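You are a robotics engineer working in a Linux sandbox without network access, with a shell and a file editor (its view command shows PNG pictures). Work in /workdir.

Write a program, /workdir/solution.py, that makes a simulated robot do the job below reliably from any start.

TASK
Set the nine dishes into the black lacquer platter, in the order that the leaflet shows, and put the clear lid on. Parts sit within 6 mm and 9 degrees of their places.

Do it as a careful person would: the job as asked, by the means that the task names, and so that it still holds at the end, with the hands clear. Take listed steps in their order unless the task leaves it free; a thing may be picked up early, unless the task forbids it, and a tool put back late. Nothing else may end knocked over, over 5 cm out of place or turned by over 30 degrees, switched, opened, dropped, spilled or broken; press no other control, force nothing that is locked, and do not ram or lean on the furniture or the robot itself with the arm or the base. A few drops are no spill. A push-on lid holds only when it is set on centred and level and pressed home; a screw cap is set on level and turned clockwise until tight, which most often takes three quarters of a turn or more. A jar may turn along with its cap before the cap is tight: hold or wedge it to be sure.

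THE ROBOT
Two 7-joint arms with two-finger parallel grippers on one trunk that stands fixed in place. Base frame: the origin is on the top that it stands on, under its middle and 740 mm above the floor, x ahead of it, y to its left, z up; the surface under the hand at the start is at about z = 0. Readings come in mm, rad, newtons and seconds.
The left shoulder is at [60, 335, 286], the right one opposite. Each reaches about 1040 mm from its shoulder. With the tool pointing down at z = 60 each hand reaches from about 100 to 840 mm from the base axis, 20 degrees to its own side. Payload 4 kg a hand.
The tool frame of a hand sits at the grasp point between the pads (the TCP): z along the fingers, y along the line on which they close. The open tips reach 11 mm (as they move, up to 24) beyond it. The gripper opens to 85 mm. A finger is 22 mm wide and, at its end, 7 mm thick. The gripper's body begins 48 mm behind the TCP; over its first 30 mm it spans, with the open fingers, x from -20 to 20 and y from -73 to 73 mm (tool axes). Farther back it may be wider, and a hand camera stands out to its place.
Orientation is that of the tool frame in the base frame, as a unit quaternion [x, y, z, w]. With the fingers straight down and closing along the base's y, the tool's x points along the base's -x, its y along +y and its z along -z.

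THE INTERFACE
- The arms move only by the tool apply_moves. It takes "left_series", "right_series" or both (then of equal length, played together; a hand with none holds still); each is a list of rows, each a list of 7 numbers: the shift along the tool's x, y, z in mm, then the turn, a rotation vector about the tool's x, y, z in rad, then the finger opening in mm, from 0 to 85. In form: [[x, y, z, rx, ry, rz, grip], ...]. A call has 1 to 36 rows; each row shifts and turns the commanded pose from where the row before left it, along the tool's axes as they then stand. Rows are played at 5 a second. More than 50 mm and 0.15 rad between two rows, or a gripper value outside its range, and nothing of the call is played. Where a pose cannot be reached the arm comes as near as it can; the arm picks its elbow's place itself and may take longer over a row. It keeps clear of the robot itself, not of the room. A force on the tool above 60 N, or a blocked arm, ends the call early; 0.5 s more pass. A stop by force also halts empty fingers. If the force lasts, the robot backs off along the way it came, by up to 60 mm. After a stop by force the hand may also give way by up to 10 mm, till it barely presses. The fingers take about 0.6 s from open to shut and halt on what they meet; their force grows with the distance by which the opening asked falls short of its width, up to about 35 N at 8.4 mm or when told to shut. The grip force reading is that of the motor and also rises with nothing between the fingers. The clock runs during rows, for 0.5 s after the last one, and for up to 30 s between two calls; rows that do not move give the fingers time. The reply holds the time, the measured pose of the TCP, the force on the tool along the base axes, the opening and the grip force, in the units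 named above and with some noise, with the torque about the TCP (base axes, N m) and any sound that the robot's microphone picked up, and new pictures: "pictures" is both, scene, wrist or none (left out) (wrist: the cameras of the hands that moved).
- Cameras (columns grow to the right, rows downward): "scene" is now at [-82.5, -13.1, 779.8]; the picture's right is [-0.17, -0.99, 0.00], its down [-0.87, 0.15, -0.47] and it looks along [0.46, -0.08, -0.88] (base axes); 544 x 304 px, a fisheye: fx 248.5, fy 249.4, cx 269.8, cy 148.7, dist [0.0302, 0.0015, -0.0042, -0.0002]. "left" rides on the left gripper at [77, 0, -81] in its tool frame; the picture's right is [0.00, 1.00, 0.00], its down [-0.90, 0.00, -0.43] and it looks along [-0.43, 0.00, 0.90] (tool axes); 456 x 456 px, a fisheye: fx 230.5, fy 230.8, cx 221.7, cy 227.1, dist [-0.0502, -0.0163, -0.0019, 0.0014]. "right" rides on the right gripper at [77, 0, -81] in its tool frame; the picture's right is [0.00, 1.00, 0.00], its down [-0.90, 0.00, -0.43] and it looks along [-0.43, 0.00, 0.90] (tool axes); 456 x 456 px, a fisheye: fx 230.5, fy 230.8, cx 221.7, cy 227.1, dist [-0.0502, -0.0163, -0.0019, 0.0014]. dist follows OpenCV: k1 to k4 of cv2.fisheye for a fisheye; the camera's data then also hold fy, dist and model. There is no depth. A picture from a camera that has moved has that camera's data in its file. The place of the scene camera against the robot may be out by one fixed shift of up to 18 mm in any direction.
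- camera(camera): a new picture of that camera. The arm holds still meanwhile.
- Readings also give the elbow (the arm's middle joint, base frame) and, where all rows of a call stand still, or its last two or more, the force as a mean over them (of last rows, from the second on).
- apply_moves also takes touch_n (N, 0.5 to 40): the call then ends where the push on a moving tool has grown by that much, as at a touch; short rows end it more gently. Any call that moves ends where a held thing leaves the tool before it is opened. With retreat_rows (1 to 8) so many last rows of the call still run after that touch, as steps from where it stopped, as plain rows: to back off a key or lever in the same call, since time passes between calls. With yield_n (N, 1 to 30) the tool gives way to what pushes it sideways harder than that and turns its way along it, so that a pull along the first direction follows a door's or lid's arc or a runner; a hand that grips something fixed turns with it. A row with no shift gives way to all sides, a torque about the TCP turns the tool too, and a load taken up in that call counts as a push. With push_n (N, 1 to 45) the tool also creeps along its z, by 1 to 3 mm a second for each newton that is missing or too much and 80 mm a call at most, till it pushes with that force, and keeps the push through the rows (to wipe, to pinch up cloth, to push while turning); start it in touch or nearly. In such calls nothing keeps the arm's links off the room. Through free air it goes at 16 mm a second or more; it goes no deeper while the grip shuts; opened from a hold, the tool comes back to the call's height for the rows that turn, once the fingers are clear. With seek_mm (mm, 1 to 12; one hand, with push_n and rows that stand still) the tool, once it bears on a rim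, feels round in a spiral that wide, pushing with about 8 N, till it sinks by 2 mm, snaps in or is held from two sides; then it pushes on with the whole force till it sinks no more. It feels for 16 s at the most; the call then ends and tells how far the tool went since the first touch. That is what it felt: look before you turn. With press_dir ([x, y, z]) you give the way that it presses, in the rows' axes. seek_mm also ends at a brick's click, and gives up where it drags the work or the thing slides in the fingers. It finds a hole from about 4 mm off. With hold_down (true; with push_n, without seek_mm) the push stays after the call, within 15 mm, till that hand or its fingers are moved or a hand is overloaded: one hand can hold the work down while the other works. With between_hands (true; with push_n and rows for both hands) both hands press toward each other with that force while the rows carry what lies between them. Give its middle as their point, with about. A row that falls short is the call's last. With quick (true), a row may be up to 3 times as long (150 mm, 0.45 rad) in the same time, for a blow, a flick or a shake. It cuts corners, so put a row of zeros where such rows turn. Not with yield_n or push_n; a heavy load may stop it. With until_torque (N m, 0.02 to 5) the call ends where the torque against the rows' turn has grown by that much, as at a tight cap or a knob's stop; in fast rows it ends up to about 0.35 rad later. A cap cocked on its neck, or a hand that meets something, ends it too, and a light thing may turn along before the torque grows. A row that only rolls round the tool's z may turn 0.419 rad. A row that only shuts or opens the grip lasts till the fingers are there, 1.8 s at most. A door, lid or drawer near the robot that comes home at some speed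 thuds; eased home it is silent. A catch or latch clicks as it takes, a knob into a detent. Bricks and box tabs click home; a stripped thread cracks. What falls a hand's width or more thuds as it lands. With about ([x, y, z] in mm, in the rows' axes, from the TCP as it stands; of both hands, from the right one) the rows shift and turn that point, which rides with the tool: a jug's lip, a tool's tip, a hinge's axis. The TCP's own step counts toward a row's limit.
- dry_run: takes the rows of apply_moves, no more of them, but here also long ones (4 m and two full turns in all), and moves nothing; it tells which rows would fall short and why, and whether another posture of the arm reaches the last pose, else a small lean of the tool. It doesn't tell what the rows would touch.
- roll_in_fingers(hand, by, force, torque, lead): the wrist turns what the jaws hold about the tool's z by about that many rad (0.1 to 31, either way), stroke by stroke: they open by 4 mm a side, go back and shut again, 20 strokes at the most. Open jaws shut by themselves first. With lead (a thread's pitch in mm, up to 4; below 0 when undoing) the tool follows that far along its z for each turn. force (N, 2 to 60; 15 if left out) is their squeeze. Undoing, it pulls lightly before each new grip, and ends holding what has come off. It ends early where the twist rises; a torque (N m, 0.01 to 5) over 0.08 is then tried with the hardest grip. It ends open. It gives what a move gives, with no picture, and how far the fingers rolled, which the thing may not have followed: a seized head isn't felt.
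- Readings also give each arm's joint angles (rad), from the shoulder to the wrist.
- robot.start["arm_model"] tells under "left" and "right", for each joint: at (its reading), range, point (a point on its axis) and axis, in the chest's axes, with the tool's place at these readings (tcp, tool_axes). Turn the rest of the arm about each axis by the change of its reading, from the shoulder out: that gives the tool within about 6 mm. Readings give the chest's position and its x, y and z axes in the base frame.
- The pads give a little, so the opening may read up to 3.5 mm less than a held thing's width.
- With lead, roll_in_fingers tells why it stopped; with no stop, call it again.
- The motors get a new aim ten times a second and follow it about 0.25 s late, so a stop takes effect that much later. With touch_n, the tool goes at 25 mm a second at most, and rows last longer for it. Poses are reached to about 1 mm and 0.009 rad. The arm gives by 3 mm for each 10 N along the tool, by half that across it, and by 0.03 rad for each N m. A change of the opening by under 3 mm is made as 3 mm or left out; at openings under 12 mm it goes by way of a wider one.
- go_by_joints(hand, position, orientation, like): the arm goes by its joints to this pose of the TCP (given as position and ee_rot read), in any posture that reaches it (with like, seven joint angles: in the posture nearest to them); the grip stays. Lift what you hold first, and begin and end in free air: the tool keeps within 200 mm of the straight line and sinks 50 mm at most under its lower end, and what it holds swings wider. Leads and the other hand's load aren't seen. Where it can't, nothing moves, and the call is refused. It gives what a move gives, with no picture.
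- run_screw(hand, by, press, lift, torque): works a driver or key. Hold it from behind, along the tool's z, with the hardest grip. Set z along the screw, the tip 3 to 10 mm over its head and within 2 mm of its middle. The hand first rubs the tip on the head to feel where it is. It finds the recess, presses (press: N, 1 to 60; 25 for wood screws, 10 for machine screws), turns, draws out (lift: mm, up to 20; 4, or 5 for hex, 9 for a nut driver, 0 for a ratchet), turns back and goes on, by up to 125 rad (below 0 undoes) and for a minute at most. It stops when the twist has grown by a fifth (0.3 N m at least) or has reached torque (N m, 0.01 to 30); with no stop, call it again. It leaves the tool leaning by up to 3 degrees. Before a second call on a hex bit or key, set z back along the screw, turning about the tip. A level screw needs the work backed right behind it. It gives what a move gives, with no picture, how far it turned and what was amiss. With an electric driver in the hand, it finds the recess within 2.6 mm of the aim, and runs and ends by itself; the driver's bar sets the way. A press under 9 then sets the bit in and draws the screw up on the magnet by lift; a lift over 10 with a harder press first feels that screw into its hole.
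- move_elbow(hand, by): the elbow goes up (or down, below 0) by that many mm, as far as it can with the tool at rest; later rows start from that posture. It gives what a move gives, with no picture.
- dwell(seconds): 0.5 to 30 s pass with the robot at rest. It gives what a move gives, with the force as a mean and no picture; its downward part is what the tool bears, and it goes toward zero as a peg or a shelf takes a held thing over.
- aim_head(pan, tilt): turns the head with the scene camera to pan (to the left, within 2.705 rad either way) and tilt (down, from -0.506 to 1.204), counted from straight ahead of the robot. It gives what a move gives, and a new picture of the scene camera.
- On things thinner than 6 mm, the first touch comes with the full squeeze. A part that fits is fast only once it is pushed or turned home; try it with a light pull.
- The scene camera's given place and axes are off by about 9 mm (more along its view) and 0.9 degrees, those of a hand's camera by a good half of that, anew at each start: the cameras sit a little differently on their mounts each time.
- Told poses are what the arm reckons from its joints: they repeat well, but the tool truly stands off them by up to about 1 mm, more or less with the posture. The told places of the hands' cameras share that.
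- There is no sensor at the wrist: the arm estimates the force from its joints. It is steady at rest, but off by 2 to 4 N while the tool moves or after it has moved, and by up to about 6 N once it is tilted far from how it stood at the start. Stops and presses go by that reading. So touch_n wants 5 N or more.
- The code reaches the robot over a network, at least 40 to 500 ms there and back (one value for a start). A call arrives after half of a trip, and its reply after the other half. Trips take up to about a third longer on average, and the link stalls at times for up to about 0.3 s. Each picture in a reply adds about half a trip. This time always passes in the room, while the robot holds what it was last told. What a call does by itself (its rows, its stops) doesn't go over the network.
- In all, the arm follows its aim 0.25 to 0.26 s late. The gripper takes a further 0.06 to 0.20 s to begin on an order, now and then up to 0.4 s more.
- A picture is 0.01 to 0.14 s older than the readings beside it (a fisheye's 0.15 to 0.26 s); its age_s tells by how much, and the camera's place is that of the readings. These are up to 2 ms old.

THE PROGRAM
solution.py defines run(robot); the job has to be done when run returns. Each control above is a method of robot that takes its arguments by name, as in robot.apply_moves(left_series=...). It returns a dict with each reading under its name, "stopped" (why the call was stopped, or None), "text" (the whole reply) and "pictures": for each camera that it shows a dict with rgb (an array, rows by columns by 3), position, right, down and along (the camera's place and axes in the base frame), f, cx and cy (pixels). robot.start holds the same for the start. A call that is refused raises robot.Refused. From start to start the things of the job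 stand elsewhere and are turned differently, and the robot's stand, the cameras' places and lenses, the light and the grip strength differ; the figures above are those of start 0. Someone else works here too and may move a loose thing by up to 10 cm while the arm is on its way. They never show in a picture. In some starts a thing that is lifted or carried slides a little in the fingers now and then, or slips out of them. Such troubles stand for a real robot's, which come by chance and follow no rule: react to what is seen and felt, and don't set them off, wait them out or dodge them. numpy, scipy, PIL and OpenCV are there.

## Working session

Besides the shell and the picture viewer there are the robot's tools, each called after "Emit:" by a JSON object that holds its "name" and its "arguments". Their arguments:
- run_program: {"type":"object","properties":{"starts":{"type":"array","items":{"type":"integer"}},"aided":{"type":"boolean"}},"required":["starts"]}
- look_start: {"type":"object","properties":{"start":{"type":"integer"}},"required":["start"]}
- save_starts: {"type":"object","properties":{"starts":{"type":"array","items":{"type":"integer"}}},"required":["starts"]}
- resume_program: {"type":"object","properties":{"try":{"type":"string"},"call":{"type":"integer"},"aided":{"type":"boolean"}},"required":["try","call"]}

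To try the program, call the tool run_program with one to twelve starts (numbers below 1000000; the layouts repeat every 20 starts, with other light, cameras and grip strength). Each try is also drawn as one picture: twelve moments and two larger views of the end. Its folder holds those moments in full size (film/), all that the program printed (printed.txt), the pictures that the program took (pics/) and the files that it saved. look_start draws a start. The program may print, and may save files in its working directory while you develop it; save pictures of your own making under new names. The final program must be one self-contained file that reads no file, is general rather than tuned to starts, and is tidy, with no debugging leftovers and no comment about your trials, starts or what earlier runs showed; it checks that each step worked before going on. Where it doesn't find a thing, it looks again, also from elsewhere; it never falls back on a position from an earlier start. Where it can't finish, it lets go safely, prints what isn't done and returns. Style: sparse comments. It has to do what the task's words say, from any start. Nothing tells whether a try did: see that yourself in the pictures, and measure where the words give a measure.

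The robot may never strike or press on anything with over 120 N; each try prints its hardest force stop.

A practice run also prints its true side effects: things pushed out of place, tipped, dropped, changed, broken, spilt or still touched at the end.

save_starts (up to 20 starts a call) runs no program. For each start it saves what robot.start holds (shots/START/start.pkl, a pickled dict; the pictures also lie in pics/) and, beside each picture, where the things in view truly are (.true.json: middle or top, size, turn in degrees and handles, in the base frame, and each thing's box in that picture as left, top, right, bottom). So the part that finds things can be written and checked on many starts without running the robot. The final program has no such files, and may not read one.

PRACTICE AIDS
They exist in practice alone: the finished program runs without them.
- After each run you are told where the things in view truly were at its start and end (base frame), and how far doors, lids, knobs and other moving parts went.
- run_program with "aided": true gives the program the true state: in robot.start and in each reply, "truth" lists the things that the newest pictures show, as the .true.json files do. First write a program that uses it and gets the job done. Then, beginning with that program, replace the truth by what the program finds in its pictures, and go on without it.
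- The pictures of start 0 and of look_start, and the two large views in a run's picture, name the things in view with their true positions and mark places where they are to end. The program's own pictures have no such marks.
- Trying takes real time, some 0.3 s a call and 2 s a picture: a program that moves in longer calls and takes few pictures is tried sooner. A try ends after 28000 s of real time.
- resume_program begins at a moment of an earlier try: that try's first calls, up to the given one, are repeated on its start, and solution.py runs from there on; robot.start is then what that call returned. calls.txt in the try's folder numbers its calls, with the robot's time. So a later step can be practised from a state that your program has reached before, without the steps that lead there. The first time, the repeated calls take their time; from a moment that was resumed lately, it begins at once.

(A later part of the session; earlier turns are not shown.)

Emit:
{"name": "run_program", "arguments": {"starts": [4,5,14,15,16,18,19,20,23,28,30,37], "aided": true}}

```text
start 4: the program ran to its end; ended at 774 s after 410 calls; force stops 0; side effects: none; picture: runs/016_start4/film.png
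truly, at the start (base frame, mm): lacquer platter middle [274.0, 45.0, 12.0], turned 174.0 degrees; carrot dish middle [331.0, 226.0, 25.0], turned -93.0 degrees; cucumber dish middle [195.0, -390.0, 23.0], turned -169.0 degrees; egg white dish middle [213.0, 374.0, 25.0], turned 144.0 degrees; beef dish middle [457.0, 235.0, 25.0], turned -18.0 degrees; pickled radish dish middle [261.0, -172.0, 25.0], turned 165.0 degrees; egg yolk dish middle [221.0, 241.0, 25.0], turned -15.0 degrees; mushroom dish middle [461.0, 445.0, 25.0], turned -143.0 degrees; red cabbage dish middle [352.0, 362.0, 25.0], turned 130.0 degrees; pancake dish middle [239.0, -248.0, 32.0], turned -98.0 degrees; platter lid middle [436.0, -360.0, 41.0], turned -129.0 degrees; second platter board middle [346.0, -264.0, 4.0], turned -98.0 degrees; platter leaflet middle [635.0, 88.0, 133.0], turned -90.0 degrees; first platter board middle [352.0, 338.0, 4.0], turned -89.0 degrees
truly, at the end (base frame, mm): lacquer platter middle [273.0, 45.0, 12.0], turned 174.0 degrees; carrot dish middle [332.0, 38.0, 25.0], turned -96.0 degrees; cucumber dish middle [311.0, -1.0, 25.0], turned -141.0 degrees; egg white dish middle [268.0, -14.0, 25.0], turned 174.0 degrees; beef dish middle [228.0, 7.0, 25.0], turned 129.0 degrees; pickled radish dish middle [215.0, 50.0, 25.0], turned 85.0 degrees; egg yolk dish middle [235.0, 89.0, 25.0], turned 40.0 degrees; mushroom dish middle [278.0, 103.0, 25.0], turned -5.0 degrees; red cabbage dish middle [320.0, 81.0, 25.0], turned -51.0 degrees; pancake dish middle [274.0, 43.0, 32.0], turned -96.0 degrees; platter lid middle [273.0, 46.0, 52.0], turned -96.0 degrees; first platter board middle [352.0, 338.0, 4.0], turned -89.0 degrees
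Trying again: the beef has moved
Trying again: the left hand did not get through (stopped in row 12 (left hand): the held thing left the tool; the commanded pose is now the measured one)
The platter is filled and its lid is on.
clock 773.5 pics 75

start 5: the program ran to its end; ended at 643 s after 367 calls; force stops 0; side effects: none; picture: runs/016_start5/film.png
truly, at the start (base frame, mm): lacquer platter middle [328.0, -119.0, 12.0], turned -93.0 degrees; carrot dish middle [333.0, 112.0, 25.0], turned -112.0 degrees; cucumber dish middle [241.0, -539.0, 25.0], turned -27.0 degrees; egg white dish middle [159.0, 189.0, 17.0], turned 143.0 degrees; beef dish middle [482.0, 119.0, 25.0], turned -171.0 degrees; pickled radish dish middle [233.0, -323.0, 25.0], turned -112.0 degrees; egg yolk dish middle [116.0, 34.0, 17.0], turned -135.0 degrees; mushroom dish middle [461.0, 239.0, 25.0], turned -75.0 degrees; red cabbage dish middle [334.0, 304.0, 23.0], turned 115.0 degrees; pancake dish middle [263.0, -455.0, 32.0], turned -93.0 degrees; platter lid middle [465.0, -549.0, 41.0], turned 8.0 degrees; platter leaflet middle [636.0, -135.0, 133.0], turned -91.0 degrees; second platter board middle [371.0, -460.0, 4.0], turned -93.0 degrees; first platter board middle [370.0, 159.0, 4.0], turned -89.0 degrees
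truly, at the end (base frame, mm): lacquer platter middle [330.0, -121.0, 12.0], turned -93.0 degrees; carrot dish middle [389.0, -125.0, 25.0], turned -93.0 degrees; cucumber dish middle [370.0, -164.0, 25.0], turned -138.0 degrees; egg white dish middle [329.0, -180.0, 25.0], turned 178.0 degrees; beef dish middle [288.0, -161.0, 25.0], turned 132.0 degrees; pickled radish dish middle [272.0, -120.0, 25.0], turned 88.0 degrees; egg yolk dish middle [290.0, -78.0, 25.0], turned 42.0 degrees; mushroom dish middle [335.0, -63.0, 25.0], turned -3.0 degrees; red cabbage dish middle [375.0, -83.0, 25.0], turned -48.0 degrees; pancake dish middle [329.0, -121.0, 32.0], turned -48.0 degrees; platter lid middle [331.0, -121.0, 52.0], turned 87.0 degrees; second platter board middle [371.0, -460.0, 4.0], turned -93.0 degrees
The platter is filled and its lid is on.
clock 643.3 pics 69

start 14: the program ran to its end; ended at 627 s after 370 calls; force stops 0; side effects: none; picture: runs/016_start14/film.png
truly, at the start (base frame, mm): lacquer platter middle [391.0, 283.0, 12.0], turned -14.0 degrees; carrot dish middle [360.0, 495.0, 25.0], turned -90.0 degrees; cucumber dish middle [184.0, -191.0, 17.0], turned -57.0 degrees; egg white dish middle [82.0, 537.0, 17.0], turned -124.0 degrees; beef dish middle [465.0, 484.0, 25.0], turned -41.0 degrees; pickled radish dish middle [156.0, 92.0, 17.0], turned 83.0 degrees; egg yolk dish middle [267.0, 528.0, 25.0], turned -168.0 degrees; mushroom dish middle [480.0, 617.0, 25.0], turned 31.0 degrees; red cabbage dish middle [357.0, 693.0, 25.0], turned -162.0 degrees; pancake dish middle [288.0, -158.0, 32.0], turned -81.0 degrees; platter lid middle [476.0, -166.0, 43.0], turned 6.0 degrees; first platter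 board middle [360.0, 555.0, 4.0], turned -90.0 degrees; second platter board middle [395.0, -141.0, 4.0], turned -81.0 degrees; platter leaflet middle [635.0, 266.0, 133.0], turned -91.0 degrees
truly, at the end (base frame, mm): lacquer platter middle [391.0, 282.0, 12.0], turned -14.0 degrees; carrot dish middle [449.0, 269.0, 25.0], turned -103.0 degrees; cucumber dish middle [423.0, 233.0, 25.0], turned -148.0 degrees; egg white dish middle [380.0, 226.0, 25.0], turned 167.0 degrees; beef dish middle [342.0, 251.0, 25.0], turned 122.0 degrees; pickled radish dish middle [335.0, 296.0, 25.0], turned 77.0 degrees; egg yolk dish middle [360.0, 332.0, 25.0], turned 32.0 degrees; mushroom dish middle [404.0, 339.0, 25.0], turned -13.0 degrees; red cabbage dish middle [441.0, 314.0, 25.0], turned -58.0 degrees; pancake dish middle [392.0, 282.0, 32.0], turned -13.0 degrees; platter lid middle [392.0, 281.0, 52.0], turned 31.0 degrees; first platter board middle [360.0, 555.0, 4.0], turned -90.0 degrees
The platter is filled and its lid is on.
clock 627.3 pics 71

start 15: the program ran to its end; ended at 855 s after 379 calls; force stops 0; side effects: none; picture: runs/016_start15/film.png
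truly, at the start (base frame, mm): lacquer platter middle [349.0, 26.0, 12.0], turned 174.0 degrees; carrot dish middle [383.0, 280.0, 25.0], turned 92.0 degrees; cucumber dish middle [228.0, -395.0, 21.0], turned 30.0 degrees; egg white dish middle [216.0, 493.0, 25.0], turned -146.0 degrees; beef dish middle [485.0, 265.0, 25.0], turned 92.0 degrees; pickled radish dish middle [122.0, -136.0, 17.0], turned -3.0 degrees; egg yolk dish middle [254.0, 221.0, 25.0], turned -20.0 degrees; mushroom dish middle [484.0, 432.0, 25.0], turned -58.0 degrees; red cabbage dish middle [328.0, 398.0, 25.0], turned 121.0 degrees; pancake dish middle [245.0, -277.0, 32.0], turned 139.0 degrees; platter lid middle [428.0, -295.0, 43.0], turned -19.0 degrees; second platter board middle [360.0, -235.0, 4.0], turned -90.0 degrees; first platter board middle [360.0, 355.0, 4.0], turned -90.0 degrees; platter leaflet middle [636.0, 64.0, 133.0], turned -90.0 degrees
truly, at the end (base frame, mm): lacquer platter middle [350.0, 25.0, 12.0], turned 174.0 degrees; carrot dish middle [409.0, 18.0, 25.0], turned -96.0 degrees; cucumber dish middle [388.0, -21.0, 25.0], turned -141.0 degrees; egg white dish middle [346.0, -34.0, 25.0], turned 175.0 degrees; beef dish middle [306.0, -14.0, 25.0], turned 130.0 degrees; pickled radish dish middle [292.0, 29.0, 25.0], turned 85.0 degrees; egg yolk dish middle [314.0, 71.0, 25.0], turned 39.0 degrees; mushroom dish middle [357.0, 83.0, 25.0], turned -6.0 degrees; red cabbage dish middle [397.0, 61.0, 25.0], turned -51.0 degrees; pancake dish middle [352.0, 23.0, 32.0], turned 174.0 degrees; platter lid middle [351.0, 25.0, 52.0], turned -6.0 degrees; first platter board middle [360.0, 355.0, 4.0], turned -90.0 degrees
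Trying again: two views of the carrot disagree
The platter is filled and its lid is on.
clock 854.6 pics 71

start 16: the program ran to its end; ended at 716 s after 378 calls; force stops 0; side effects: none; picture: runs/016_start16/film.png
truly, at the start (base frame, mm): lacquer platter middle [257.0, -59.0, 12.0], turned -76.0 degrees; carrot dish middle [364.0, 133.0, 25.0], turned 86.0 degrees; cucumber dish middle [241.0, -479.0, 25.0], turned -25.0 degrees; egg white dish middle [234.0, 407.0, 23.0], turned -156.0 degrees; beef dish middle [482.0, 130.0, 25.0], turned 82.0 degrees; pickled radish dish middle [255.0, -271.0, 25.0], turned -94.0 degrees; egg yolk dish middle [230.0, 249.0, 25.0], turned 177.0 degrees; mushroom dish middle [484.0, 343.0, 25.0], turned -4.0 degrees; red cabbage dish middle [372.0, 274.0, 25.0], turned 39.0 degrees; pancake dish middle [248.0, -364.0, 32.0], turned -94.0 degrees; platter lid middle [435.0, -464.0, 41.0], turned -155.0 degrees; platter leaflet middle [635.0, -67.0, 133.0], turned -90.0 degrees; first platter board middle [364.0, 262.0, 4.0], turned -89.0 degrees; second platter board middle [356.0, -372.0, 4.0], turned -94.0 degrees
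truly, at the end (base frame, mm): lacquer platter middle [258.0, -60.0, 12.0], turned -76.0 degrees; carrot dish middle [315.0, -46.0, 25.0], turned -76.0 degrees; cucumber dish middle [309.0, -89.0, 25.0], turned -121.0 degrees; egg white dish middle [274.0, -116.0, 25.0], turned -166.0 degrees; beef dish middle [229.0, -111.0, 25.0], turned 149.0 degrees; pickled radish dish middle [202.0, -75.0, 25.0], turned 105.0 degrees; egg yolk dish middle [209.0, -29.0, 25.0], turned 59.0 degrees; mushroom dish middle [245.0, -3.0, 25.0], turned 14.0 degrees; red cabbage dish middle [289.0, -10.0, 25.0], turned -31.0 degrees; pancake dish middle [259.0, -61.0, 32.0], turned -31.0 degrees; platter lid middle [257.0, -60.0, 52.0], turned -76.0 degrees; second platter board middle [356.0, -372.0, 4.0], turned -94.0 degrees
The platter is filled and its lid is on.
clock 716.3 pics 69

start 18: the program ran to its end; ended at 782 s after 383 calls; force stops 0; side effects: none; picture: runs/016_start18/film.png
truly, at the start (base frame, mm): lacquer platter middle [262.0, -1.0, 12.0], turned -153.0 degrees; carrot dish middle [354.0, 194.0, 25.0], turned -84.0 degrees; cucumber dish middle [137.0, -196.0, 17.0], turned 116.0 degrees; egg white dish middle [45.0, 199.0, 17.0], turned -118.0 degrees; beef dish middle [511.0, 311.0, 24.0], turned -129.0 degrees; pickled radish dish middle [252.0, -192.0, 25.0], turned -90.0 degrees; egg yolk dish middle [277.0, 405.0, 25.0], turned -59.0 degrees; mushroom dish middle [460.0, 439.0, 25.0], turned 122.0 degrees; red cabbage dish middle [464.0, 164.0, 24.0], turned 179.0 degrees; pancake dish middle [235.0, -384.0, 32.0], turned -20.0 degrees; platter lid middle [442.0, -368.0, 41.0], turned 52.0 degrees; platter leaflet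 middle [625.0, 4.0, 133.0], turned -92.0 degrees; first platter board middle [360.0, 305.0, 4.0], turned -90.0 degrees; second platter board middle [360.0, -285.0, 4.0], turned -90.0 degrees
truly, at the end (base frame, mm): lacquer platter middle [263.0, -2.0, 12.0], turned -153.0 degrees; carrot dish middle [319.0, -20.0, 25.0], turned -108.0 degrees; cucumber dish middle [290.0, -54.0, 25.0], turned -153.0 degrees; egg white dish middle [245.0, -58.0, 25.0], turned 162.0 degrees; beef dish middle [211.0, -30.0, 25.0], turned 117.0 degrees; pickled radish dish middle [207.0, 15.0, 25.0], turned 73.0 degrees; egg yolk dish middle [235.0, 50.0, 25.0], turned 27.0 degrees; mushroom dish middle [279.0, 54.0, 25.0], turned -17.0 degrees; red cabbage dish middle [314.0, 25.0, 25.0], turned -62.0 degrees; pancake dish middle [264.0, -3.0, 32.0], turned -18.0 degrees; platter lid middle [262.0, -2.0, 52.0], turned 117.0 degrees
The platter is filled and its lid is on.
clock 781.6 pics 71

start 19: the program ran to its end; ended at 619 s after 353 calls; force stops 0; side effects: none; picture: runs/016_start19/film.png
truly, at the start (base frame, mm): lacquer platter middle [381.0, 263.0, 12.0], turned -108.0 degrees; carrot dish middle [299.0, 515.0, 25.0], turned -51.0 degrees; cucumber dish middle [265.0, -136.0, 25.0], turned -87.0 degrees; egg white dish middle [224.0, 696.0, 24.0], turned 99.0 degrees; beef dish middle [407.0, 457.0, 25.0], turned 162.0 degrees; pickled radish dish middle [255.0, -22.0, 25.0], turned 6.0 degrees; egg yolk dish middle [144.0, 567.0, 17.0], turned -22.0 degrees; mushroom dish middle [442.0, 643.0, 25.0], turned -116.0 degrees; red cabbage dish middle [327.0, 702.0, 23.0], turned -155.0 degrees; pancake dish middle [116.0, 93.0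, 24.0], turned 155.0 degrees; platter lid middle [412.0, -88.0, 43.0], turned -88.0 degrees; second platter board middle [368.0, -37.0, 4.0], turned -87.0 degrees; first platter board middle [360.0, 555.0, 4.0], turned -90.0 degrees; platter leaflet middle [632.0, 249.0, 133.0], turned -90.0 degrees
truly, at the end (base frame, mm): lacquer platter middle [381.0, 262.0, 12.0], turned -108.0 degrees; carrot dish middle [438.0, 245.0, 25.0], turned -107.0 degrees; cucumber dish middle [409.0, 211.0, 25.0], turned -152.0 degrees; egg white dish middle [365.0, 206.0, 25.0], turned 163.0 degrees; beef dish middle [329.0, 234.0, 25.0], turned 118.0 degrees; pickled radish dish middle [327.0, 281.0, 25.0], turned 72.0 degrees; egg yolk dish middle [355.0, 315.0, 25.0], turned 28.0 degrees; mushroom dish middle [399.0, 318.0, 25.0], turned -18.0 degrees; red cabbage dish middle [433.0, 290.0, 25.0], turned -62.0 degrees; pancake dish middle [381.0, 264.0, 32.0], turned -152.0 degrees; platter lid middle [381.0, 263.0, 52.0], turned -63.0 degrees; first platter board middle [360.0, 555.0, 4.0], turned -90.0 degrees
The platter is filled and its lid is on.
clock 618.7 pics 69

start 20: the program ran to its end; ended at 862 s after 395 calls; force stops 0; side effects: none; picture: runs/016_start20/film.png
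truly, at the start (base frame, mm): lacquer platter middle [317.0, -90.0, 12.0], turned 2.0 degrees; carrot dish middle [394.0, 279.0, 25.0], turned 161.0 degrees; cucumber dish middle [278.0, -472.0, 25.0], turned -174.0 degrees; egg white dish middle [56.0, 219.0, 17.0], turned -86.0 degrees; beef dish middle [505.0, 243.0, 25.0], turned 60.0 degrees; pickled radish dish middle [238.0, -276.0, 25.0], turned -89.0 degrees; egg yolk dish middle [146.0, 156.0, 17.0], turned 18.0 degrees; mushroom dish middle [324.0, 401.0, 23.0], turned -174.0 degrees; red cabbage dish middle [451.0, 376.0, 25.0], turned 176.0 degrees; pancake dish middle [239.0, -369.0, 32.0], turned -89.0 degrees; platter lid middle [462.0, -432.0, 41.0], turned -172.0 degrees; first platter board middle [360.0, 255.0, 4.0], turned -90.0 degrees; platter leaflet middle [635.0, -40.0, 133.0], turned -90.0 degrees; second platter board middle [347.0, -368.0, 4.0], turned -89.0 degrees
truly, at the end (base frame, mm): lacquer platter middle [319.0, -90.0, 12.0], turned 3.0 degrees; carrot dish middle [378.0, -88.0, 25.0], turned -88.0 degrees; cucumber dish middle [364.0, -129.0, 25.0], turned -132.0 degrees; egg white dish middle [323.0, -149.0, 25.0], turned -177.0 degrees; beef dish middle [281.0, -135.0, 25.0], turned 138.0 degrees; pickled radish dish middle [261.0, -92.0, 25.0], turned 93.0 degrees; egg yolk dish middle [275.0, -51.0, 25.0], turned 48.0 degrees; mushroom dish middle [315.0, -32.0, 25.0], turned 3.0 degrees; red cabbage dish middle [359.0, -47.0, 25.0], turned -43.0 degrees; pancake dish middle [321.0, -91.0, 32.0], turned -43.0 degrees; platter lid middle [318.0, -90.0, 52.0], turned -87.0 degrees; second platter board middle [347.0, -368.0, 4.0], turned -89.0 degrees
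The platter is filled and its lid is on.
clock 861.8 pics 71

start 23: the program ran to its end; ended at 693 s after 402 calls; force stops 0; side effects: none; picture: runs/016_start23/film.png
truly, at the start (base frame, mm): lacquer platter middle [307.0, 49.0, 12.0], turned 79.0 degrees; carrot dish middle [352.0, 253.0, 25.0], turned -146.0 degrees; cucumber dish middle [233.0, -351.0, 25.0], turned -93.0 degrees; egg white dish middle [229.0, 502.0, 23.0], turned -74.0 degrees; beef dish middle [444.0, 294.0, 25.0], turned -89.0 degrees; pickled radish dish middle [256.0, -139.0, 25.0], turned -16.0 degrees; egg yolk dish middle [180.0, 330.0, 21.0], turned -81.0 degrees; mushroom dish middle [458.0, 390.0, 25.0], turned -69.0 degrees; red cabbage dish middle [368.0, 443.0, 25.0], turned -69.0 degrees; pancake dish middle [238.0, -258.0, 32.0], turned -93.0 degrees; platter lid middle [410.0, -275.0, 43.0], turned 178.0 degrees; first platter board middle [348.0, 352.0, 4.0], turned -89.0 degrees; platter leaflet middle [618.0, 59.0, 133.0], turned -88.0 degrees; second platter board middle [345.0, -263.0, 4.0], turned -93.0 degrees
truly, at the end (base frame, mm): lacquer platter middle [308.0, 48.0, 12.0], turned 79.0 degrees; carrot dish middle [366.0, 37.0, 25.0], turned -101.0 degrees; cucumber dish middle [342.0, 0.0, 25.0], turned -146.0 degrees; egg white dish middle [298.0, -10.0, 25.0], turned 170.0 degrees; beef dish middle [261.0, 14.0, 25.0], turned 125.0 degrees; pickled radish dish middle [250.0, 58.0, 25.0], turned 80.0 degrees; egg yolk dish middle [276.0, 98.0, 25.0], turned 34.0 degrees; mushroom dish middle [320.0, 106.0, 25.0], turned -11.0 degrees; red cabbage dish middle [357.0, 81.0, 25.0], turned -56.0 degrees; pancake dish middle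 [309.0, 47.0, 32.0], turned -101.0 degrees; platter lid middle [309.0, 48.0, 52.0], turned 169.0 degrees; first platter board middle [348.0, 352.0, 4.0], turned -89.0 degrees
Trying again: the beef has moved
The platter is filled and its lid is on.
clock 693.4 pics 76

start 28: the program ran to its end; ended at 753 s after 450 calls; force stops 0; side effects: none; picture: runs/016_start28/film.png
truly, at the start (base frame, mm): lacquer platter middle [293.0, 26.0, 12.0], turned -15.0 degrees; carrot dish middle [343.0, 266.0, 25.0], turned -174.0 degrees; cucumber dish middle [236.0, -438.0, 17.0], turned -114.0 degrees; egg white dish middle [188.0, 419.0, 17.0], turned 10.0 degrees; beef dish middle [510.0, 277.0, 23.0], turned 103.0 degrees; pickled radish dish middle [148.0, -178.0, 17.0], turned 1.0 degrees; egg yolk dish middle [124.0, 224.0, 17.0], turned 29.0 degrees; mushroom dish middle [472.0, 383.0, 25.0], turned 172.0 degrees; red cabbage dish middle [356.0, 360.0, 25.0], turned -91.0 degrees; pancake dish middle [255.0, -289.0, 32.0], turned 76.0 degrees; platter lid middle [418.0, -282.0, 43.0], turned -91.0 degrees; second platter board middle [375.0, -281.0, 4.0], turned -91.0 degrees; first platter board middle [355.0, 300.0, 4.0], turned -91.0 degrees; platter leaflet middle [635.0, 10.0, 133.0], turned -90.0 degrees
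truly, at the end (base frame, mm): lacquer platter middle [294.0, 26.0, 12.0], turned -15.0 degrees; carrot dish middle [351.0, 11.0, 25.0], turned -105.0 degrees; cucumber dish middle [324.0, -25.0, 25.0], turned -150.0 degrees; egg white dish middle [280.0, -31.0, 25.0], turned 165.0 degrees; beef dish middle [244.0, -4.0, 25.0], turned 121.0 degrees; pickled radish dish middle [237.0, 41.0, 25.0], turned 75.0 degrees; egg yolk dish middle [264.0, 76.0, 25.0], turned 31.0 degrees; mushroom dish middle [308.0, 83.0, 25.0], turned -14.0 degrees; red cabbage dish middle [346.0, 55.0, 25.0], turned -60.0 degrees; pancake dish middle [295.0, 24.0, 32.0], turned 75.0 degrees; platter lid middle [295.0, 27.0, 52.0], turned -14.0 degrees
The platter is filled and its lid is on.
clock 752.7 pics 73

start 30: the program ran to its end; ended at 778 s after 434 calls; force stops 0; side effects: none; picture: runs/016_start30/film.png
truly, at the start (base frame, mm): lacquer platter middle [365.0, -38.0, 12.0], turned 100.0 degrees; carrot dish middle [371.0, 152.0, 25.0], turned -127.0 degrees; cucumber dish middle [228.0, -585.0, 17.0], turned -104.0 degrees; egg white dish middle [159.0, 143.0, 17.0], turned 90.0 degrees; beef dish middle [472.0, 230.0, 25.0], turned -172.0 degrees; pickled radish dish middle [243.0, -266.0, 25.0], turned 30.0 degrees; egg yolk dish middle [67.0, 223.0, 17.0], turned 14.0 degrees; mushroom dish middle [504.0, 325.0, 25.0], turned -114.0 degrees; red cabbage dish middle [361.0, 372.0, 25.0], turned 76.0 degrees; pancake dish middle [261.0, -351.0, 32.0], turned -92.0 degrees; platter lid middle [468.0, -418.0, 42.0], turned 85.0 degrees; first platter board middle [374.0, 260.0, 4.0], turned -91.0 degrees; second platter board middle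 [369.0, -354.0, 4.0], turned -92.0 degrees; platter leaflet middle [635.0, -40.0, 133.0], turned -90.0 degrees
truly, at the end (base frame, mm): lacquer platter middle [365.0, -39.0, 12.0], turned 101.0 degrees; carrot dish middle [423.0, -29.0, 25.0], turned -79.0 degrees; cucumber dish middle [413.0, -72.0, 25.0], turned -125.0 degrees; egg white dish middle [376.0, -97.0, 25.0], turned -169.0 degrees; beef dish middle [333.0, -88.0, 25.0], turned 146.0 degrees; pickled radish dish middle [308.0, -51.0, 25.0], turned 101.0 degrees; egg yolk dish middle [317.0, -5.0, 25.0], turned 55.0 degrees; mushroom dish middle [355.0, 19.0, 25.0], turned 10.0 degrees; red cabbage dish middle [399.0, 9.0, 25.0], turned -35.0 degrees; pancake dish middle [365.0, -40.0, 32.0], turned -124.0 degrees; platter lid middle [366.0, -38.0, 52.0], turned 145.0 degrees; second platter board middle [369.0, -354.0, 4.0], turned -92.0 degrees
Trying again: the cucumber sits badly in the fingers
Trying again: the cucumber is not where it was
Trying again: the egg yolk has moved
The platter is filled and its lid is on.
clock 778.4 pics 85

start 37: the program ran to its end; ended at 888 s after 483 calls; force stops 0; side effects: none; picture: runs/016_start37/film.png
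truly, at the start (base frame, mm): lacquer platter middle [287.0, 260.0, 12.0], turned 39.0 degrees; carrot dish middle [360.0, 495.0, 25.0], turned -90.0 degrees; cucumber dish middle [150.0, -186.0, 17.0], turned 70.0 degrees; egg white dish middle [85.0, 542.0, 17.0], turned 20.0 degrees; beef dish middle [469.0, 474.0, 25.0], turned -132.0 degrees; pickled radish dish middle [257.0, 41.0, 25.0], turned -90.0 degrees; egg yolk dish middle [258.0, 459.0, 25.0], turned -109.0 degrees; mushroom dish middle [513.0, 606.0, 23.0], turned 106.0 degrees; red cabbage dish middle [327.0, 668.0, 25.0], turned 21.0 degrees; pancake dish middle [116.0, 53.0, 24.0], turned -9.0 degrees; platter lid middle [407.0, -52.0, 43.0], turned -90.0 degrees; second platter board middle [364.0, -52.0, 4.0], turned -90.0 degrees; first platter board middle [360.0, 555.0, 4.0], turned -90.0 degrees; platter leaflet middle [628.0, 254.0, 133.0], turned -89.0 degrees
truly, at the end (base frame, mm): lacquer platter middle [289.0, 261.0, 12.0], turned 39.0 degrees; carrot dish middle [347.0, 254.0, 25.0], turned -95.0 degrees; cucumber dish middle [326.0, 216.0, 25.0], turned -140.0 degrees; egg white dish middle [284.0, 202.0, 25.0], turned 175.0 degrees; beef dish middle [244.0, 224.0, 25.0], turned 130.0 degrees; pickled radish dish middle [230.0, 268.0, 25.0], turned 84.0 degrees; egg yolk dish middle [252.0, 307.0, 25.0], turned 39.0 degrees; mushroom dish middle [295.0, 319.0, 25.0], turned -6.0 degrees; red cabbage dish middle [335.0, 298.0, 25.0], turned -51.0 degrees; pancake dish middle [290.0, 262.0, 32.0], turned -6.0 degrees; platter lid middle [289.0, 261.0, 52.0], turned -50.0 degrees; first platter board middle [360.0, 555.0, 4.0], turned -90.0 degrees
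Trying again: the egg white is not where it was
Trying again: the left hand did not get through (stopped in row 4 (left hand): the held thing left the tool; the commanded pose is now the measured one)
Trying again: the left hand did not get through (stopped in row 4 (left hand): the held thing left the tool; the commanded pose is now the measured one)
Trying again: the left hand did not get through (stopped in row 25 (left hand): the held thing left the tool; the commanded pose is now the measured one)
The platter is filled and its lid is on.
clock 888.2 pics 91
```

```bash
cd /workdir; for s in 15 30; do echo == $s; grep -v -E "^ *[0-9.]+ +(dry)" runs/016_start$s/debug.txt | grep -B12 -A14 -m1 "PRINT Trying" | cut -c1-170; done
```

```text
== 15
          lid [ 428.2 -295.8    8.4] yaw 26.2 tilt 0.8 ERR [-0.3 -0.5 -0.1] 0.2 tilt 0 (22.3s)
 199.0    pic 18 # 71 left locate carrot [0.494, 0.3, 0.239, 2.105, -0.099, 0.747, -1.651]
 207.2    pic 19 # 74 left locate carrot [0.04, 0.384, -0.147, 2.149, 0.099, 0.616, -0.099]
 207.2      fit upright 0.56 [ 0.1 -0.  -0.1] 0.0
 207.2      fit free 0.56 [ 0.5 -0.2  0.2] 2.1
 207.2      fit free 0.56 [ 1.  -0.3  0.3] 1.9
 207.2      fit upright 0.38 [-0.7 -1.5 -4.8] 0.0
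 207.2      fit free 0.39 [1.2 0.4 2.3] 2.6
 207.2      fit free 0.39 [ 0.8 -0.3 -0.2] 1.6
 207.2      fit upright 0.35 [ 0.1 -0.   0.3] 0.0
 207.2      fit free 0.35 [-0.2 -0.2  0.2] 1.1
 207.2      fit free 0.35 [-0.1 -0.6 -0.1] 1.0
 207.2 PRINT Trying again: two views of the carrot disagree
 211.8    pic 20 # 77 left locate carrot [0.0, 0.173, -0.173, 2.276, 0.051, 0.696, -0.051]
 217.5    pic 21 # 80 left locate carrot [-0.065, 0.44, -0.087, 2.035, 0.065, 0.663, -0.059]
 217.5      fit upright 0.98 [0.  0.  0.1] 0.0
 217.5      fit free 0.98 [ 0.  -0.1  0. ] 0.3
 217.5      fit free 0.98 [-0.1  0.2 -0.1] 0.3
 217.5      fit upright 0.5 [ 0.   0.  -0.1] 0.0
 217.5      fit free 0.5 [ 0.3 -0.2  0.1] 0.7
 217.5      fit free 0.51 [0.4 0.  0.2] 0.7
 217.5      fit upright 0.58 [0. 0. 0.] 0.0
 217.5      fit free 0.58 [ 0.1 -0.1  0.1] 0.2
 217.5      fit free 0.58 [ 0.1 -0.   0.1] 0.2
 217.5 locate carrot [425.9 329.3   8.3] yaw -177.2 tilt 0.0 ERR [0.9 0.3 0.3] -0.2 tilt 0 (2.1s)
 217.5 choose carrot left direct=True w56 cost 1.9 lean 0.00 take [365.83, -0.0, 49.33, 1.62, 0.0, -0.0] leave [468.79, -0.73, 49.5, -0.93, 0.0, -0.0] (0.2s)
 225.2    pic 22 # 84 left pick carrot [0.237, 0.49, 0.328, 2.096, -0.279, 0.592, -1.326]
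== 30
 216.5 choose cucumber right direct=True w56 cost 4.2 lean 0.00 take [306.1, -0.99, 42.04, 2.32, -0.0, 0.0] leave [437.3, 0.63, 49.5, 0.33, 0.0, 0.0] (0.1s)
 221.4    pic 25 # 107 right pick cucumber [-1.857, 1.023, -1.445, 2.243, 1.182, 1.148, 1.068]
 221.4      fit upright 0.77 [-0.2 -0.1  0.4] 0.0
 221.4      fit free 0.76 [0.5 0.1 0.5] 1.4
 221.4      fit free 0.76 [0.7 0.2 0.1] 1.4
 221.4      fit settled 0.84 [-0.8 -0.  -0. ] 0.0
 224.1    # 108 right 8 {'touch_n': 9} [226.6, -587.9, 42.2] F [1.0, -0.3, 1.6] w 66.0 0.1  
 226.8    # 110 right 3 {} [226.2, -588.0, 55.9] F [-0.8, 0.6, -1.7] w 46.1 0.1 stopped in row 3 (right hand): the held thing left the tool 
 226.8 pick cucumber w 46.1 [ 227.  -586.4    1.4] yaw -13.6 tilt 0.0 ERR [-5.   2.6  1.4] -3.6 tilt 0 (0.3s)
 234.2    pic 26 # 113 right hover cucumber [-0.024, 0.864, -1.068, 1.82, 0.89, 1.026, -0.445]
 234.2      fit hand 0.1 [ 0.2 -1.8  3.2] 0.6
 234.2      fit hand 0.25 [-3.6 -0.9 -4.4] 1.6
 234.2 PRINT Trying again: the cucumber sits badly in the fingers
 234.2   let go at [ 3.7 -1.7 46.2] yaw 0.1 tilt 0.1
 239.4    pic 27 # 118 right locate cucumber [-0.211, 0.735, -1.215, 1.927, 0.798, 1.072, -0.33]
 239.4 PRINT Trying again: the cucumber is not where it was
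 245.2    pic 28 # 121 right take_overview  [-0.216, 0.902, -1.916, 2.007, 0.834, 1.546, 1.091]
 249.7    pic 29 # 124 right take_overview  [-0.909, 1.002, -1.99, 2.004, 0.881, 1.653, 1.005]
 259.6    pic 30 # 128 right take_overview  [-1.094, 0.138, -0.918, 2.007, 0.127, 1.052, -2.332]
 264.3    pic 31 # 131 right take_overview  [-1.552, 0.099, -0.534, 2.007, 0.056, 1.051, -2.258]
 279.0    pic 32 # 137 left take_overview  [0.314, 0.084, -0.506, 2.019, 0.042, 1.047, 2.161]
 283.5    pic 33 # 140 left take_overview  [-0.089, 0.072, -0.143, 2.021, 0.016, 1.054, 2.187]
 293.5    pic 34 # 144 left take_overview  [-0.051, 0.059, 0.222, 2.033, -0.016, 1.049, -2.173]
 298.3    pic 35 # 147 left take_overview  [-0.483, 0.061, 0.621, 2.04, -0.045, 1.054, -2.124]
 298.3 take_overview [367.2 -37.4   0. ] yaw 10.6 tilt 0.0[array([537.4, -38.8])] (1.8s)
 298.3 read_overview 
          platter [367.2 -37.4   0. ] yaw 10.6 tilt 0.0 ERR [1.2 1.6 0. ] 0.6 tilt 0
```

```bash
cd /workdir && grep -H "stopped" runs/01[46]*/debug.txt | grep "#" | grep -v "'touch_n': 6" | sed 's/runs.//;s/.debug.txt//' | cut -c1-200
```

```text
014_start11: 478.0    # 241 left 28 {} [233.2, -299.9, 120.0] F [-0.1, 0.0, 0.8] w 46.0 0.0 stopped in row 5 (left hand): the held thing left the tool 
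014_start12: 628.2    # 346 left 18 {'touch_n': 9} [288.1, -16.4, 97.6] F [0.9, -1.0, -1.7] w 57.9 38.8 stopped in row 7 (left hand): TOUCH 
014_start2: 580.2    # 299 left 8 {'touch_n': 9} [315.8, -27.0, 62.2] F [-1.3, 1.3, 2.1] w 56.0 36.4 stopped in row 7 (left hand): TOUCH 
016_start30: 226.8    # 110 right 3 {} [226.2, -588.0, 55.9] F [-0.8, 0.6, -1.7] w 46.1 0.1 stopped in row 3 (right hand): the held thing left the tool 
016_start37: 258.8    # 124 left 8 {'touch_n': 9} [322.6, 214.9, 56.3] F [0.1, -0.3, 2.7] w 56.0 31.4 stopped in row 8 (left hand): TOUCH 
016_start37: 260.6    # 125 left 4 {'touch_n': 9} [322.5, 214.5, 56.0] F [-0.3, 0.0, 1.8] w 56.0 31.9 stopped in row 4 (left hand): TOUCH 
016_start37: 578.2    # 293 left 36 {} [269.3, 456.4, 96.6] F [0.3, 1.5, -1.0] w 46.0 0.0 stopped in row 4 (left hand): the held thing left the tool 
016_start37: 605.7    # 311 left 36 {} [287.5, 448.3, 97.1] F [-0.5, 0.6, -1.7] w 46.0 0.0 stopped in row 4 (left hand): the held thing left the tool 
016_start37: 634.9    # 328 left 32 {} [432.0, 250.4, 106.2] F [0.0, 0.4, -0.1] w 46.0 0.1 stopped in row 25 (left hand): the held thing left the tool 
016_start4: 545.6    # 282 left 36 {} [453.1, 351.3, 96.1] F [0.0, 1.4, 0.2] w 46.0 0.0 stopped in row 12 (left hand): the held thing left the tool 
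```

```bash
cd /workdir && f() { grep -v -E "^ *[0-9.]+ +(dry|fit|pic )" runs/$1/debug.txt | awk -v a=$2 -v b=$3 '$1>=a && $1<=b' | cut -c1-190; }; f 016_start37 240 280; echo; f 016_start37 570 690; echo; f 014_start12 620 645; echo; f 014_start2 570 600
```

```text
 240.0    # 113 left 8 {'touch_n': 9} [151.1, -181.6, 42.5] F [0.4, -0.3, -0.6] w 66.8 0.1  
 242.7 pick cucumber w 56.0 [ 150.7 -185.5    1.4] yaw 160.1 tilt 0.0 ERR [  0.7  -0.5 -12.6] 0.1 tilt 0 (0.4s)
 251.8   hold change [-0.8 -0.1 -2.3] [-2.   1.6 -0.5]  ERR [-1.5  0.8 -0.1] -0.5 tilt 0
 251.8 hover platter [288.6 261.7  -0. ] yaw -5.5 tilt 0.0 ERR [ 0.6  0.7 -0. ] 0.5 tilt 0 (0.1s)
 255.2    # 122 left 8 {'touch_n': 9} [324.7, 210.0, 70.9] F [1.3, -0.9, 1.4] w 56.0 32.0  
 256.4    # 123 left 3 {'touch_n': 9} [322.7, 214.8, 70.0] F [1.1, -2.2, -0.2] w 56.0 31.5  
 258.8    # 124 left 8 {'touch_n': 9} [322.6, 214.9, 56.3] F [0.1, -0.3, 2.7] w 56.0 31.4 stopped in row 8 (left hand): TOUCH 
 260.6    # 125 left 4 {'touch_n': 9} [322.5, 214.5, 56.0] F [-0.3, 0.0, 1.8] w 56.0 31.9 stopped in row 4 (left hand): TOUCH 
 261.7    # 126 left 10 {'touch_n': 6} [322.9, 214.5, 56.0] F [-0.1, -0.8, 0.8] w 56.0 31.9 stopped in row 3 (left hand): TOUCH 
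 261.7   let go at [-1.   0.4  4.4] yaw 0.1 tilt 0.2
 266.9 confirm cucumber True off [ 0.1  0.7 -0.4] yaw 0.6 tilt 0.5 ERR [0.4 0.1 0.1] -0.1 tilt 0 (0.1s)
 277.7 PRINT Trying again: the egg white is not where it was

 574.2    # 289 left 8 {'touch_n': 9} [258.9, 463.5, 50.5] F [1.3, 1.0, 0.3] w 66.8 0.1  
 576.6 pick egg yolk w 56.0 [257.5 460.1   9.4] yaw -20.0 tilt 0.0 ERR [  0.5   1.1 -12.6] -0.0 tilt 0 (0.3s)
 578.2    # 293 left 36 {} [269.3, 456.4, 96.6] F [0.3, 1.5, -1.0] w 46.0 0.0 stopped in row 4 (left hand): the held thing left the tool 
 578.2 PRINT Trying again: the left hand did not get through (stopped in row 4 (left hand): the held thing left the tool; the commanded pose is now the measured one)
 578.2   let go at [ 104.3 -105.6   47.2] yaw -161.4 tilt 0.1
 587.4 locate egg yolk [256.4 460.4   8.8] yaw -21.6 tilt 0.0 ERR [-0.6  0.4  0.8] -0.6 tilt 0 (1.7s)
 587.4 choose egg yolk left direct=False w56 cost 9.8 lean 0.12 take [268.94, 0.67, 49.67, -2.61, -0.0, -0.12] leave [411.01, -0.56, 40.9, 1.25, -0.0, -0.12] (2.1s)
 601.8    # 307 left 8 {'touch_n': 9} [257.9, 464.1, 50.3] F [-0.6, -0.1, 0.3] w 66.0 0.0  
 604.4 pick egg yolk w 56.0 [256.7 460.6   9.2] yaw -21.6 tilt 0.0 ERR [ -0.3   0.6 -12.8] 0.4 tilt 0 (0.3s)
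 605.7    # 311 left 36 {} [287.5, 448.3, 97.1] F [-0.5, 0.6, -1.7] w 46.0 0.0 stopped in row 4 (left hand): the held thing left the tool 
 605.7 PRINT Trying again: the left hand did not get through (stopped in row 4 (left hand): the held thing left the tool; the commanded pose is now the measured one)
 605.7   let go at [  85.5 -115.    47.7] yaw -140.0 tilt 0.4
 618.0 locate egg yolk [262.4 467.7   9. ] yaw -20.0 tilt 0.0 ERR [0.4 0.7 1. ] -0.0 tilt 0 (1.8s)
 618.0 choose egg yolk left direct=False w56 cost 12.5 lean 0.40 take [355.11, 0.8, 48.91, 0.42, 0.0, 0.4] leave [391.99, -0.77, 39.89, -1.68, -0.0, 0.4] (2.3s)
 626.5    # 324 left 8 {'touch_n': 9} [263.8, 474.6, 48.7] F [-1.1, 0.6, 0.2] w 66.0 0.1  
 629.2 pick egg yolk w 56.0 [261.6 467.6   8.7] yaw -20.3 tilt 0.0 ERR [ -0.4   0.6 -13.3] -0.3 tilt 0 (0.3s)
 634.9    # 328 left 32 {} [432.0, 250.4, 106.2] F [0.0, 0.4, -0.1] w 46.0 0.1 stopped in row 25 (left hand): the held thing left the tool 
 634.9 PRINT Trying again: the left hand did not get through (stopped in row 25 (left hand): the held thing left the tool; the commanded pose is now the measured one)
 634.9   let go at [-152.9 -110.6   57.8] yaw 31.9 tilt 0.3
 646.0 locate egg yolk [444.3 279.8   0.9] yaw 147.9 tilt 0.0 ERR [0.3 0.8 0.9] -0.1 tilt 0 (2.1s)
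 653.1 choose egg yolk right direct=True w56 cost 6.1 lean 0.12 take [685.76, 1.01, 41.82, 0.0, -0.0, -0.12] leave [635.79, 1.31, 49.4, -0.62, -0.0, -0.12] (0.3s)
 666.9    # 344 right 8 {'touch_n': 9} [444.2, 279.3, 41.4] F [1.2, -0.6, 0.4] w 66.8 0.0  
 669.8 pick egg yolk w 56.0 [445.2 278.5   2.2] yaw 148.1 tilt 0.0 ERR [  2.2  -0.5 -11.8] -0.9 tilt 0 (0.5s)
 672.7   hold change [-0.3  1.2 -1.3] [1.1 1.6 0.7]  ERR [-0.8 -1.5  0.3] 0.1 tilt 1
 672.7 hover platter [288.7 260.3  -0. ] yaw -5.5 tilt 0.0 ERR [ 0.7 -0.7 -0. ] 0.5 tilt 0 (0.1s)
 676.1    # 352 right 8 {'touch_n': 9} [250.7, 310.1, 69.3] F [0.3, 1.8, 0.4] w 56.0 31.5  
 677.5    # 353 right 3 {'touch_n': 9} [253.6, 305.9, 68.9] F [0.2, 0.1, -1.0] w 56.0 31.9  
 679.7    # 354 right 8 {'touch_n': 9} [252.6, 305.3, 53.3] F [0.7, 0.6, -0.3] w 56.0 31.3  
 680.7    # 355 right 2 {'touch_n': 9} [252.5, 305.8, 53.7] F [2.4, -0.9, -1.1] w 56.0 31.6  
 682.9    # 356 right 8 {'touch_n': 6} [252.3, 305.7, 51.1] F [2.1, -0.6, -0.6] w 56.0 31.0 stopped in row 8 (right hand): TOUCH 
 682.9   let go at [-0.6  0.5  0.4] yaw -0.0 tilt 0.2
 688.5 confirm egg yolk True off [ 0.3 -1.8  0.4] yaw -0.4 tilt 0.1 ERR [ 1.  -0.3  0.9] 0.1 tilt 0 (0.1s)

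 623.0    # 343 left 18 {'touch_n': 9} [287.2, -17.8, 69.8] F [-2.9, -0.1, -0.5] w 57.9 39.4  
 626.4    # 345 left 10 {'touch_n': 9} [288.1, -16.3, 104.7] F [-0.4, -0.9, -1.8] w 57.9 38.9  
 628.2    # 346 left 18 {'touch_n': 9} [288.1, -16.4, 97.6] F [0.9, -1.0, -1.7] w 57.9 38.8 stopped in row 7 (left hand): TOUCH 
 629.9    # 348 left 2 {'touch_n': 9} [285.3, -16.9, 104.2] F [-0.7, 0.2, -1.1] w 57.9 38.8  
 634.1    # 349 left 18 {'touch_n': 9} [286.1, -16.9, 68.0] F [0.2, -1.1, 0.1] w 57.9 39.1  
 636.2    # 350 left 9 {'touch_n': 6} [286.2, -17.3, 65.3] F [0.6, -2.4, 0.7] w 57.9 39.3 stopped in row 8 (left hand): TOUCH 
 636.2   let go at [-1.3 -0.2 -0.5] yaw -0.1 tilt 0.4
 641.3 confirm pancake True off [1.6 1.  0.9] yaw -0.0 tilt 0.8 ERR [-0.1  1.   1.4] -0.3 tilt 0 (0.1s)
 643.3 strays [] (0.1s)

 572.7   hold change [ 0.7  0.9 -1.5] [0.9 0.5 0.5]  ERR [ 0.   2.2 -0.6] 0.9 tilt 0
 572.7 hover platter [262.3 -47.6  -0. ] yaw -20.7 tilt 0.0 ERR [ 0.3  0.4 -0. ] 0.3 tilt 0 (0.2s)
 576.6    # 297 left 8 {'touch_n': 9} [320.1, -25.3, 69.2] F [-1.5, -0.2, 1.4] w 56.0 36.9  
 578.0    # 298 left 3 {'touch_n': 9} [315.2, -27.1, 69.0] F [-1.1, 1.2, 0.2] w 56.0 37.0  
 580.2    # 299 left 8 {'touch_n': 9} [315.8, -27.0, 62.2] F [-1.3, 1.3, 2.1] w 56.0 36.4 stopped in row 7 (left hand): TOUCH 
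 582.2    # 301 left 1 {'touch_n': 9} [313.8, -26.9, 68.7] F [-0.5, -0.1, -1.4] w 56.0 37.0  
 584.6    # 302 left 8 {'touch_n': 9} [313.6, -27.4, 54.2] F [-1.5, 1.9, 0.6] w 56.0 37.1  
 586.1    # 303 left 4 {'touch_n': 9} [315.8, -26.5, 53.9] F [-4.4, 0.5, 0.1] w 56.0 36.6  
 588.4    # 304 left 8 {'touch_n': 6} [315.7, -26.0, 50.7] F [-1.9, 0.7, 0.0] w 56.0 37.0 stopped in row 7 (left hand): TOUCH 
 588.4   let go at [-0.1  0.6 -0.3] yaw -0.1 tilt 0.1
 593.8 confirm red cabbage True off [ 0.1 -1.4 -0.5] yaw -0.4 tilt 0.5 ERR [ 0.5  0.1 -0. ] -0.4 tilt 0 (0.1s)
```

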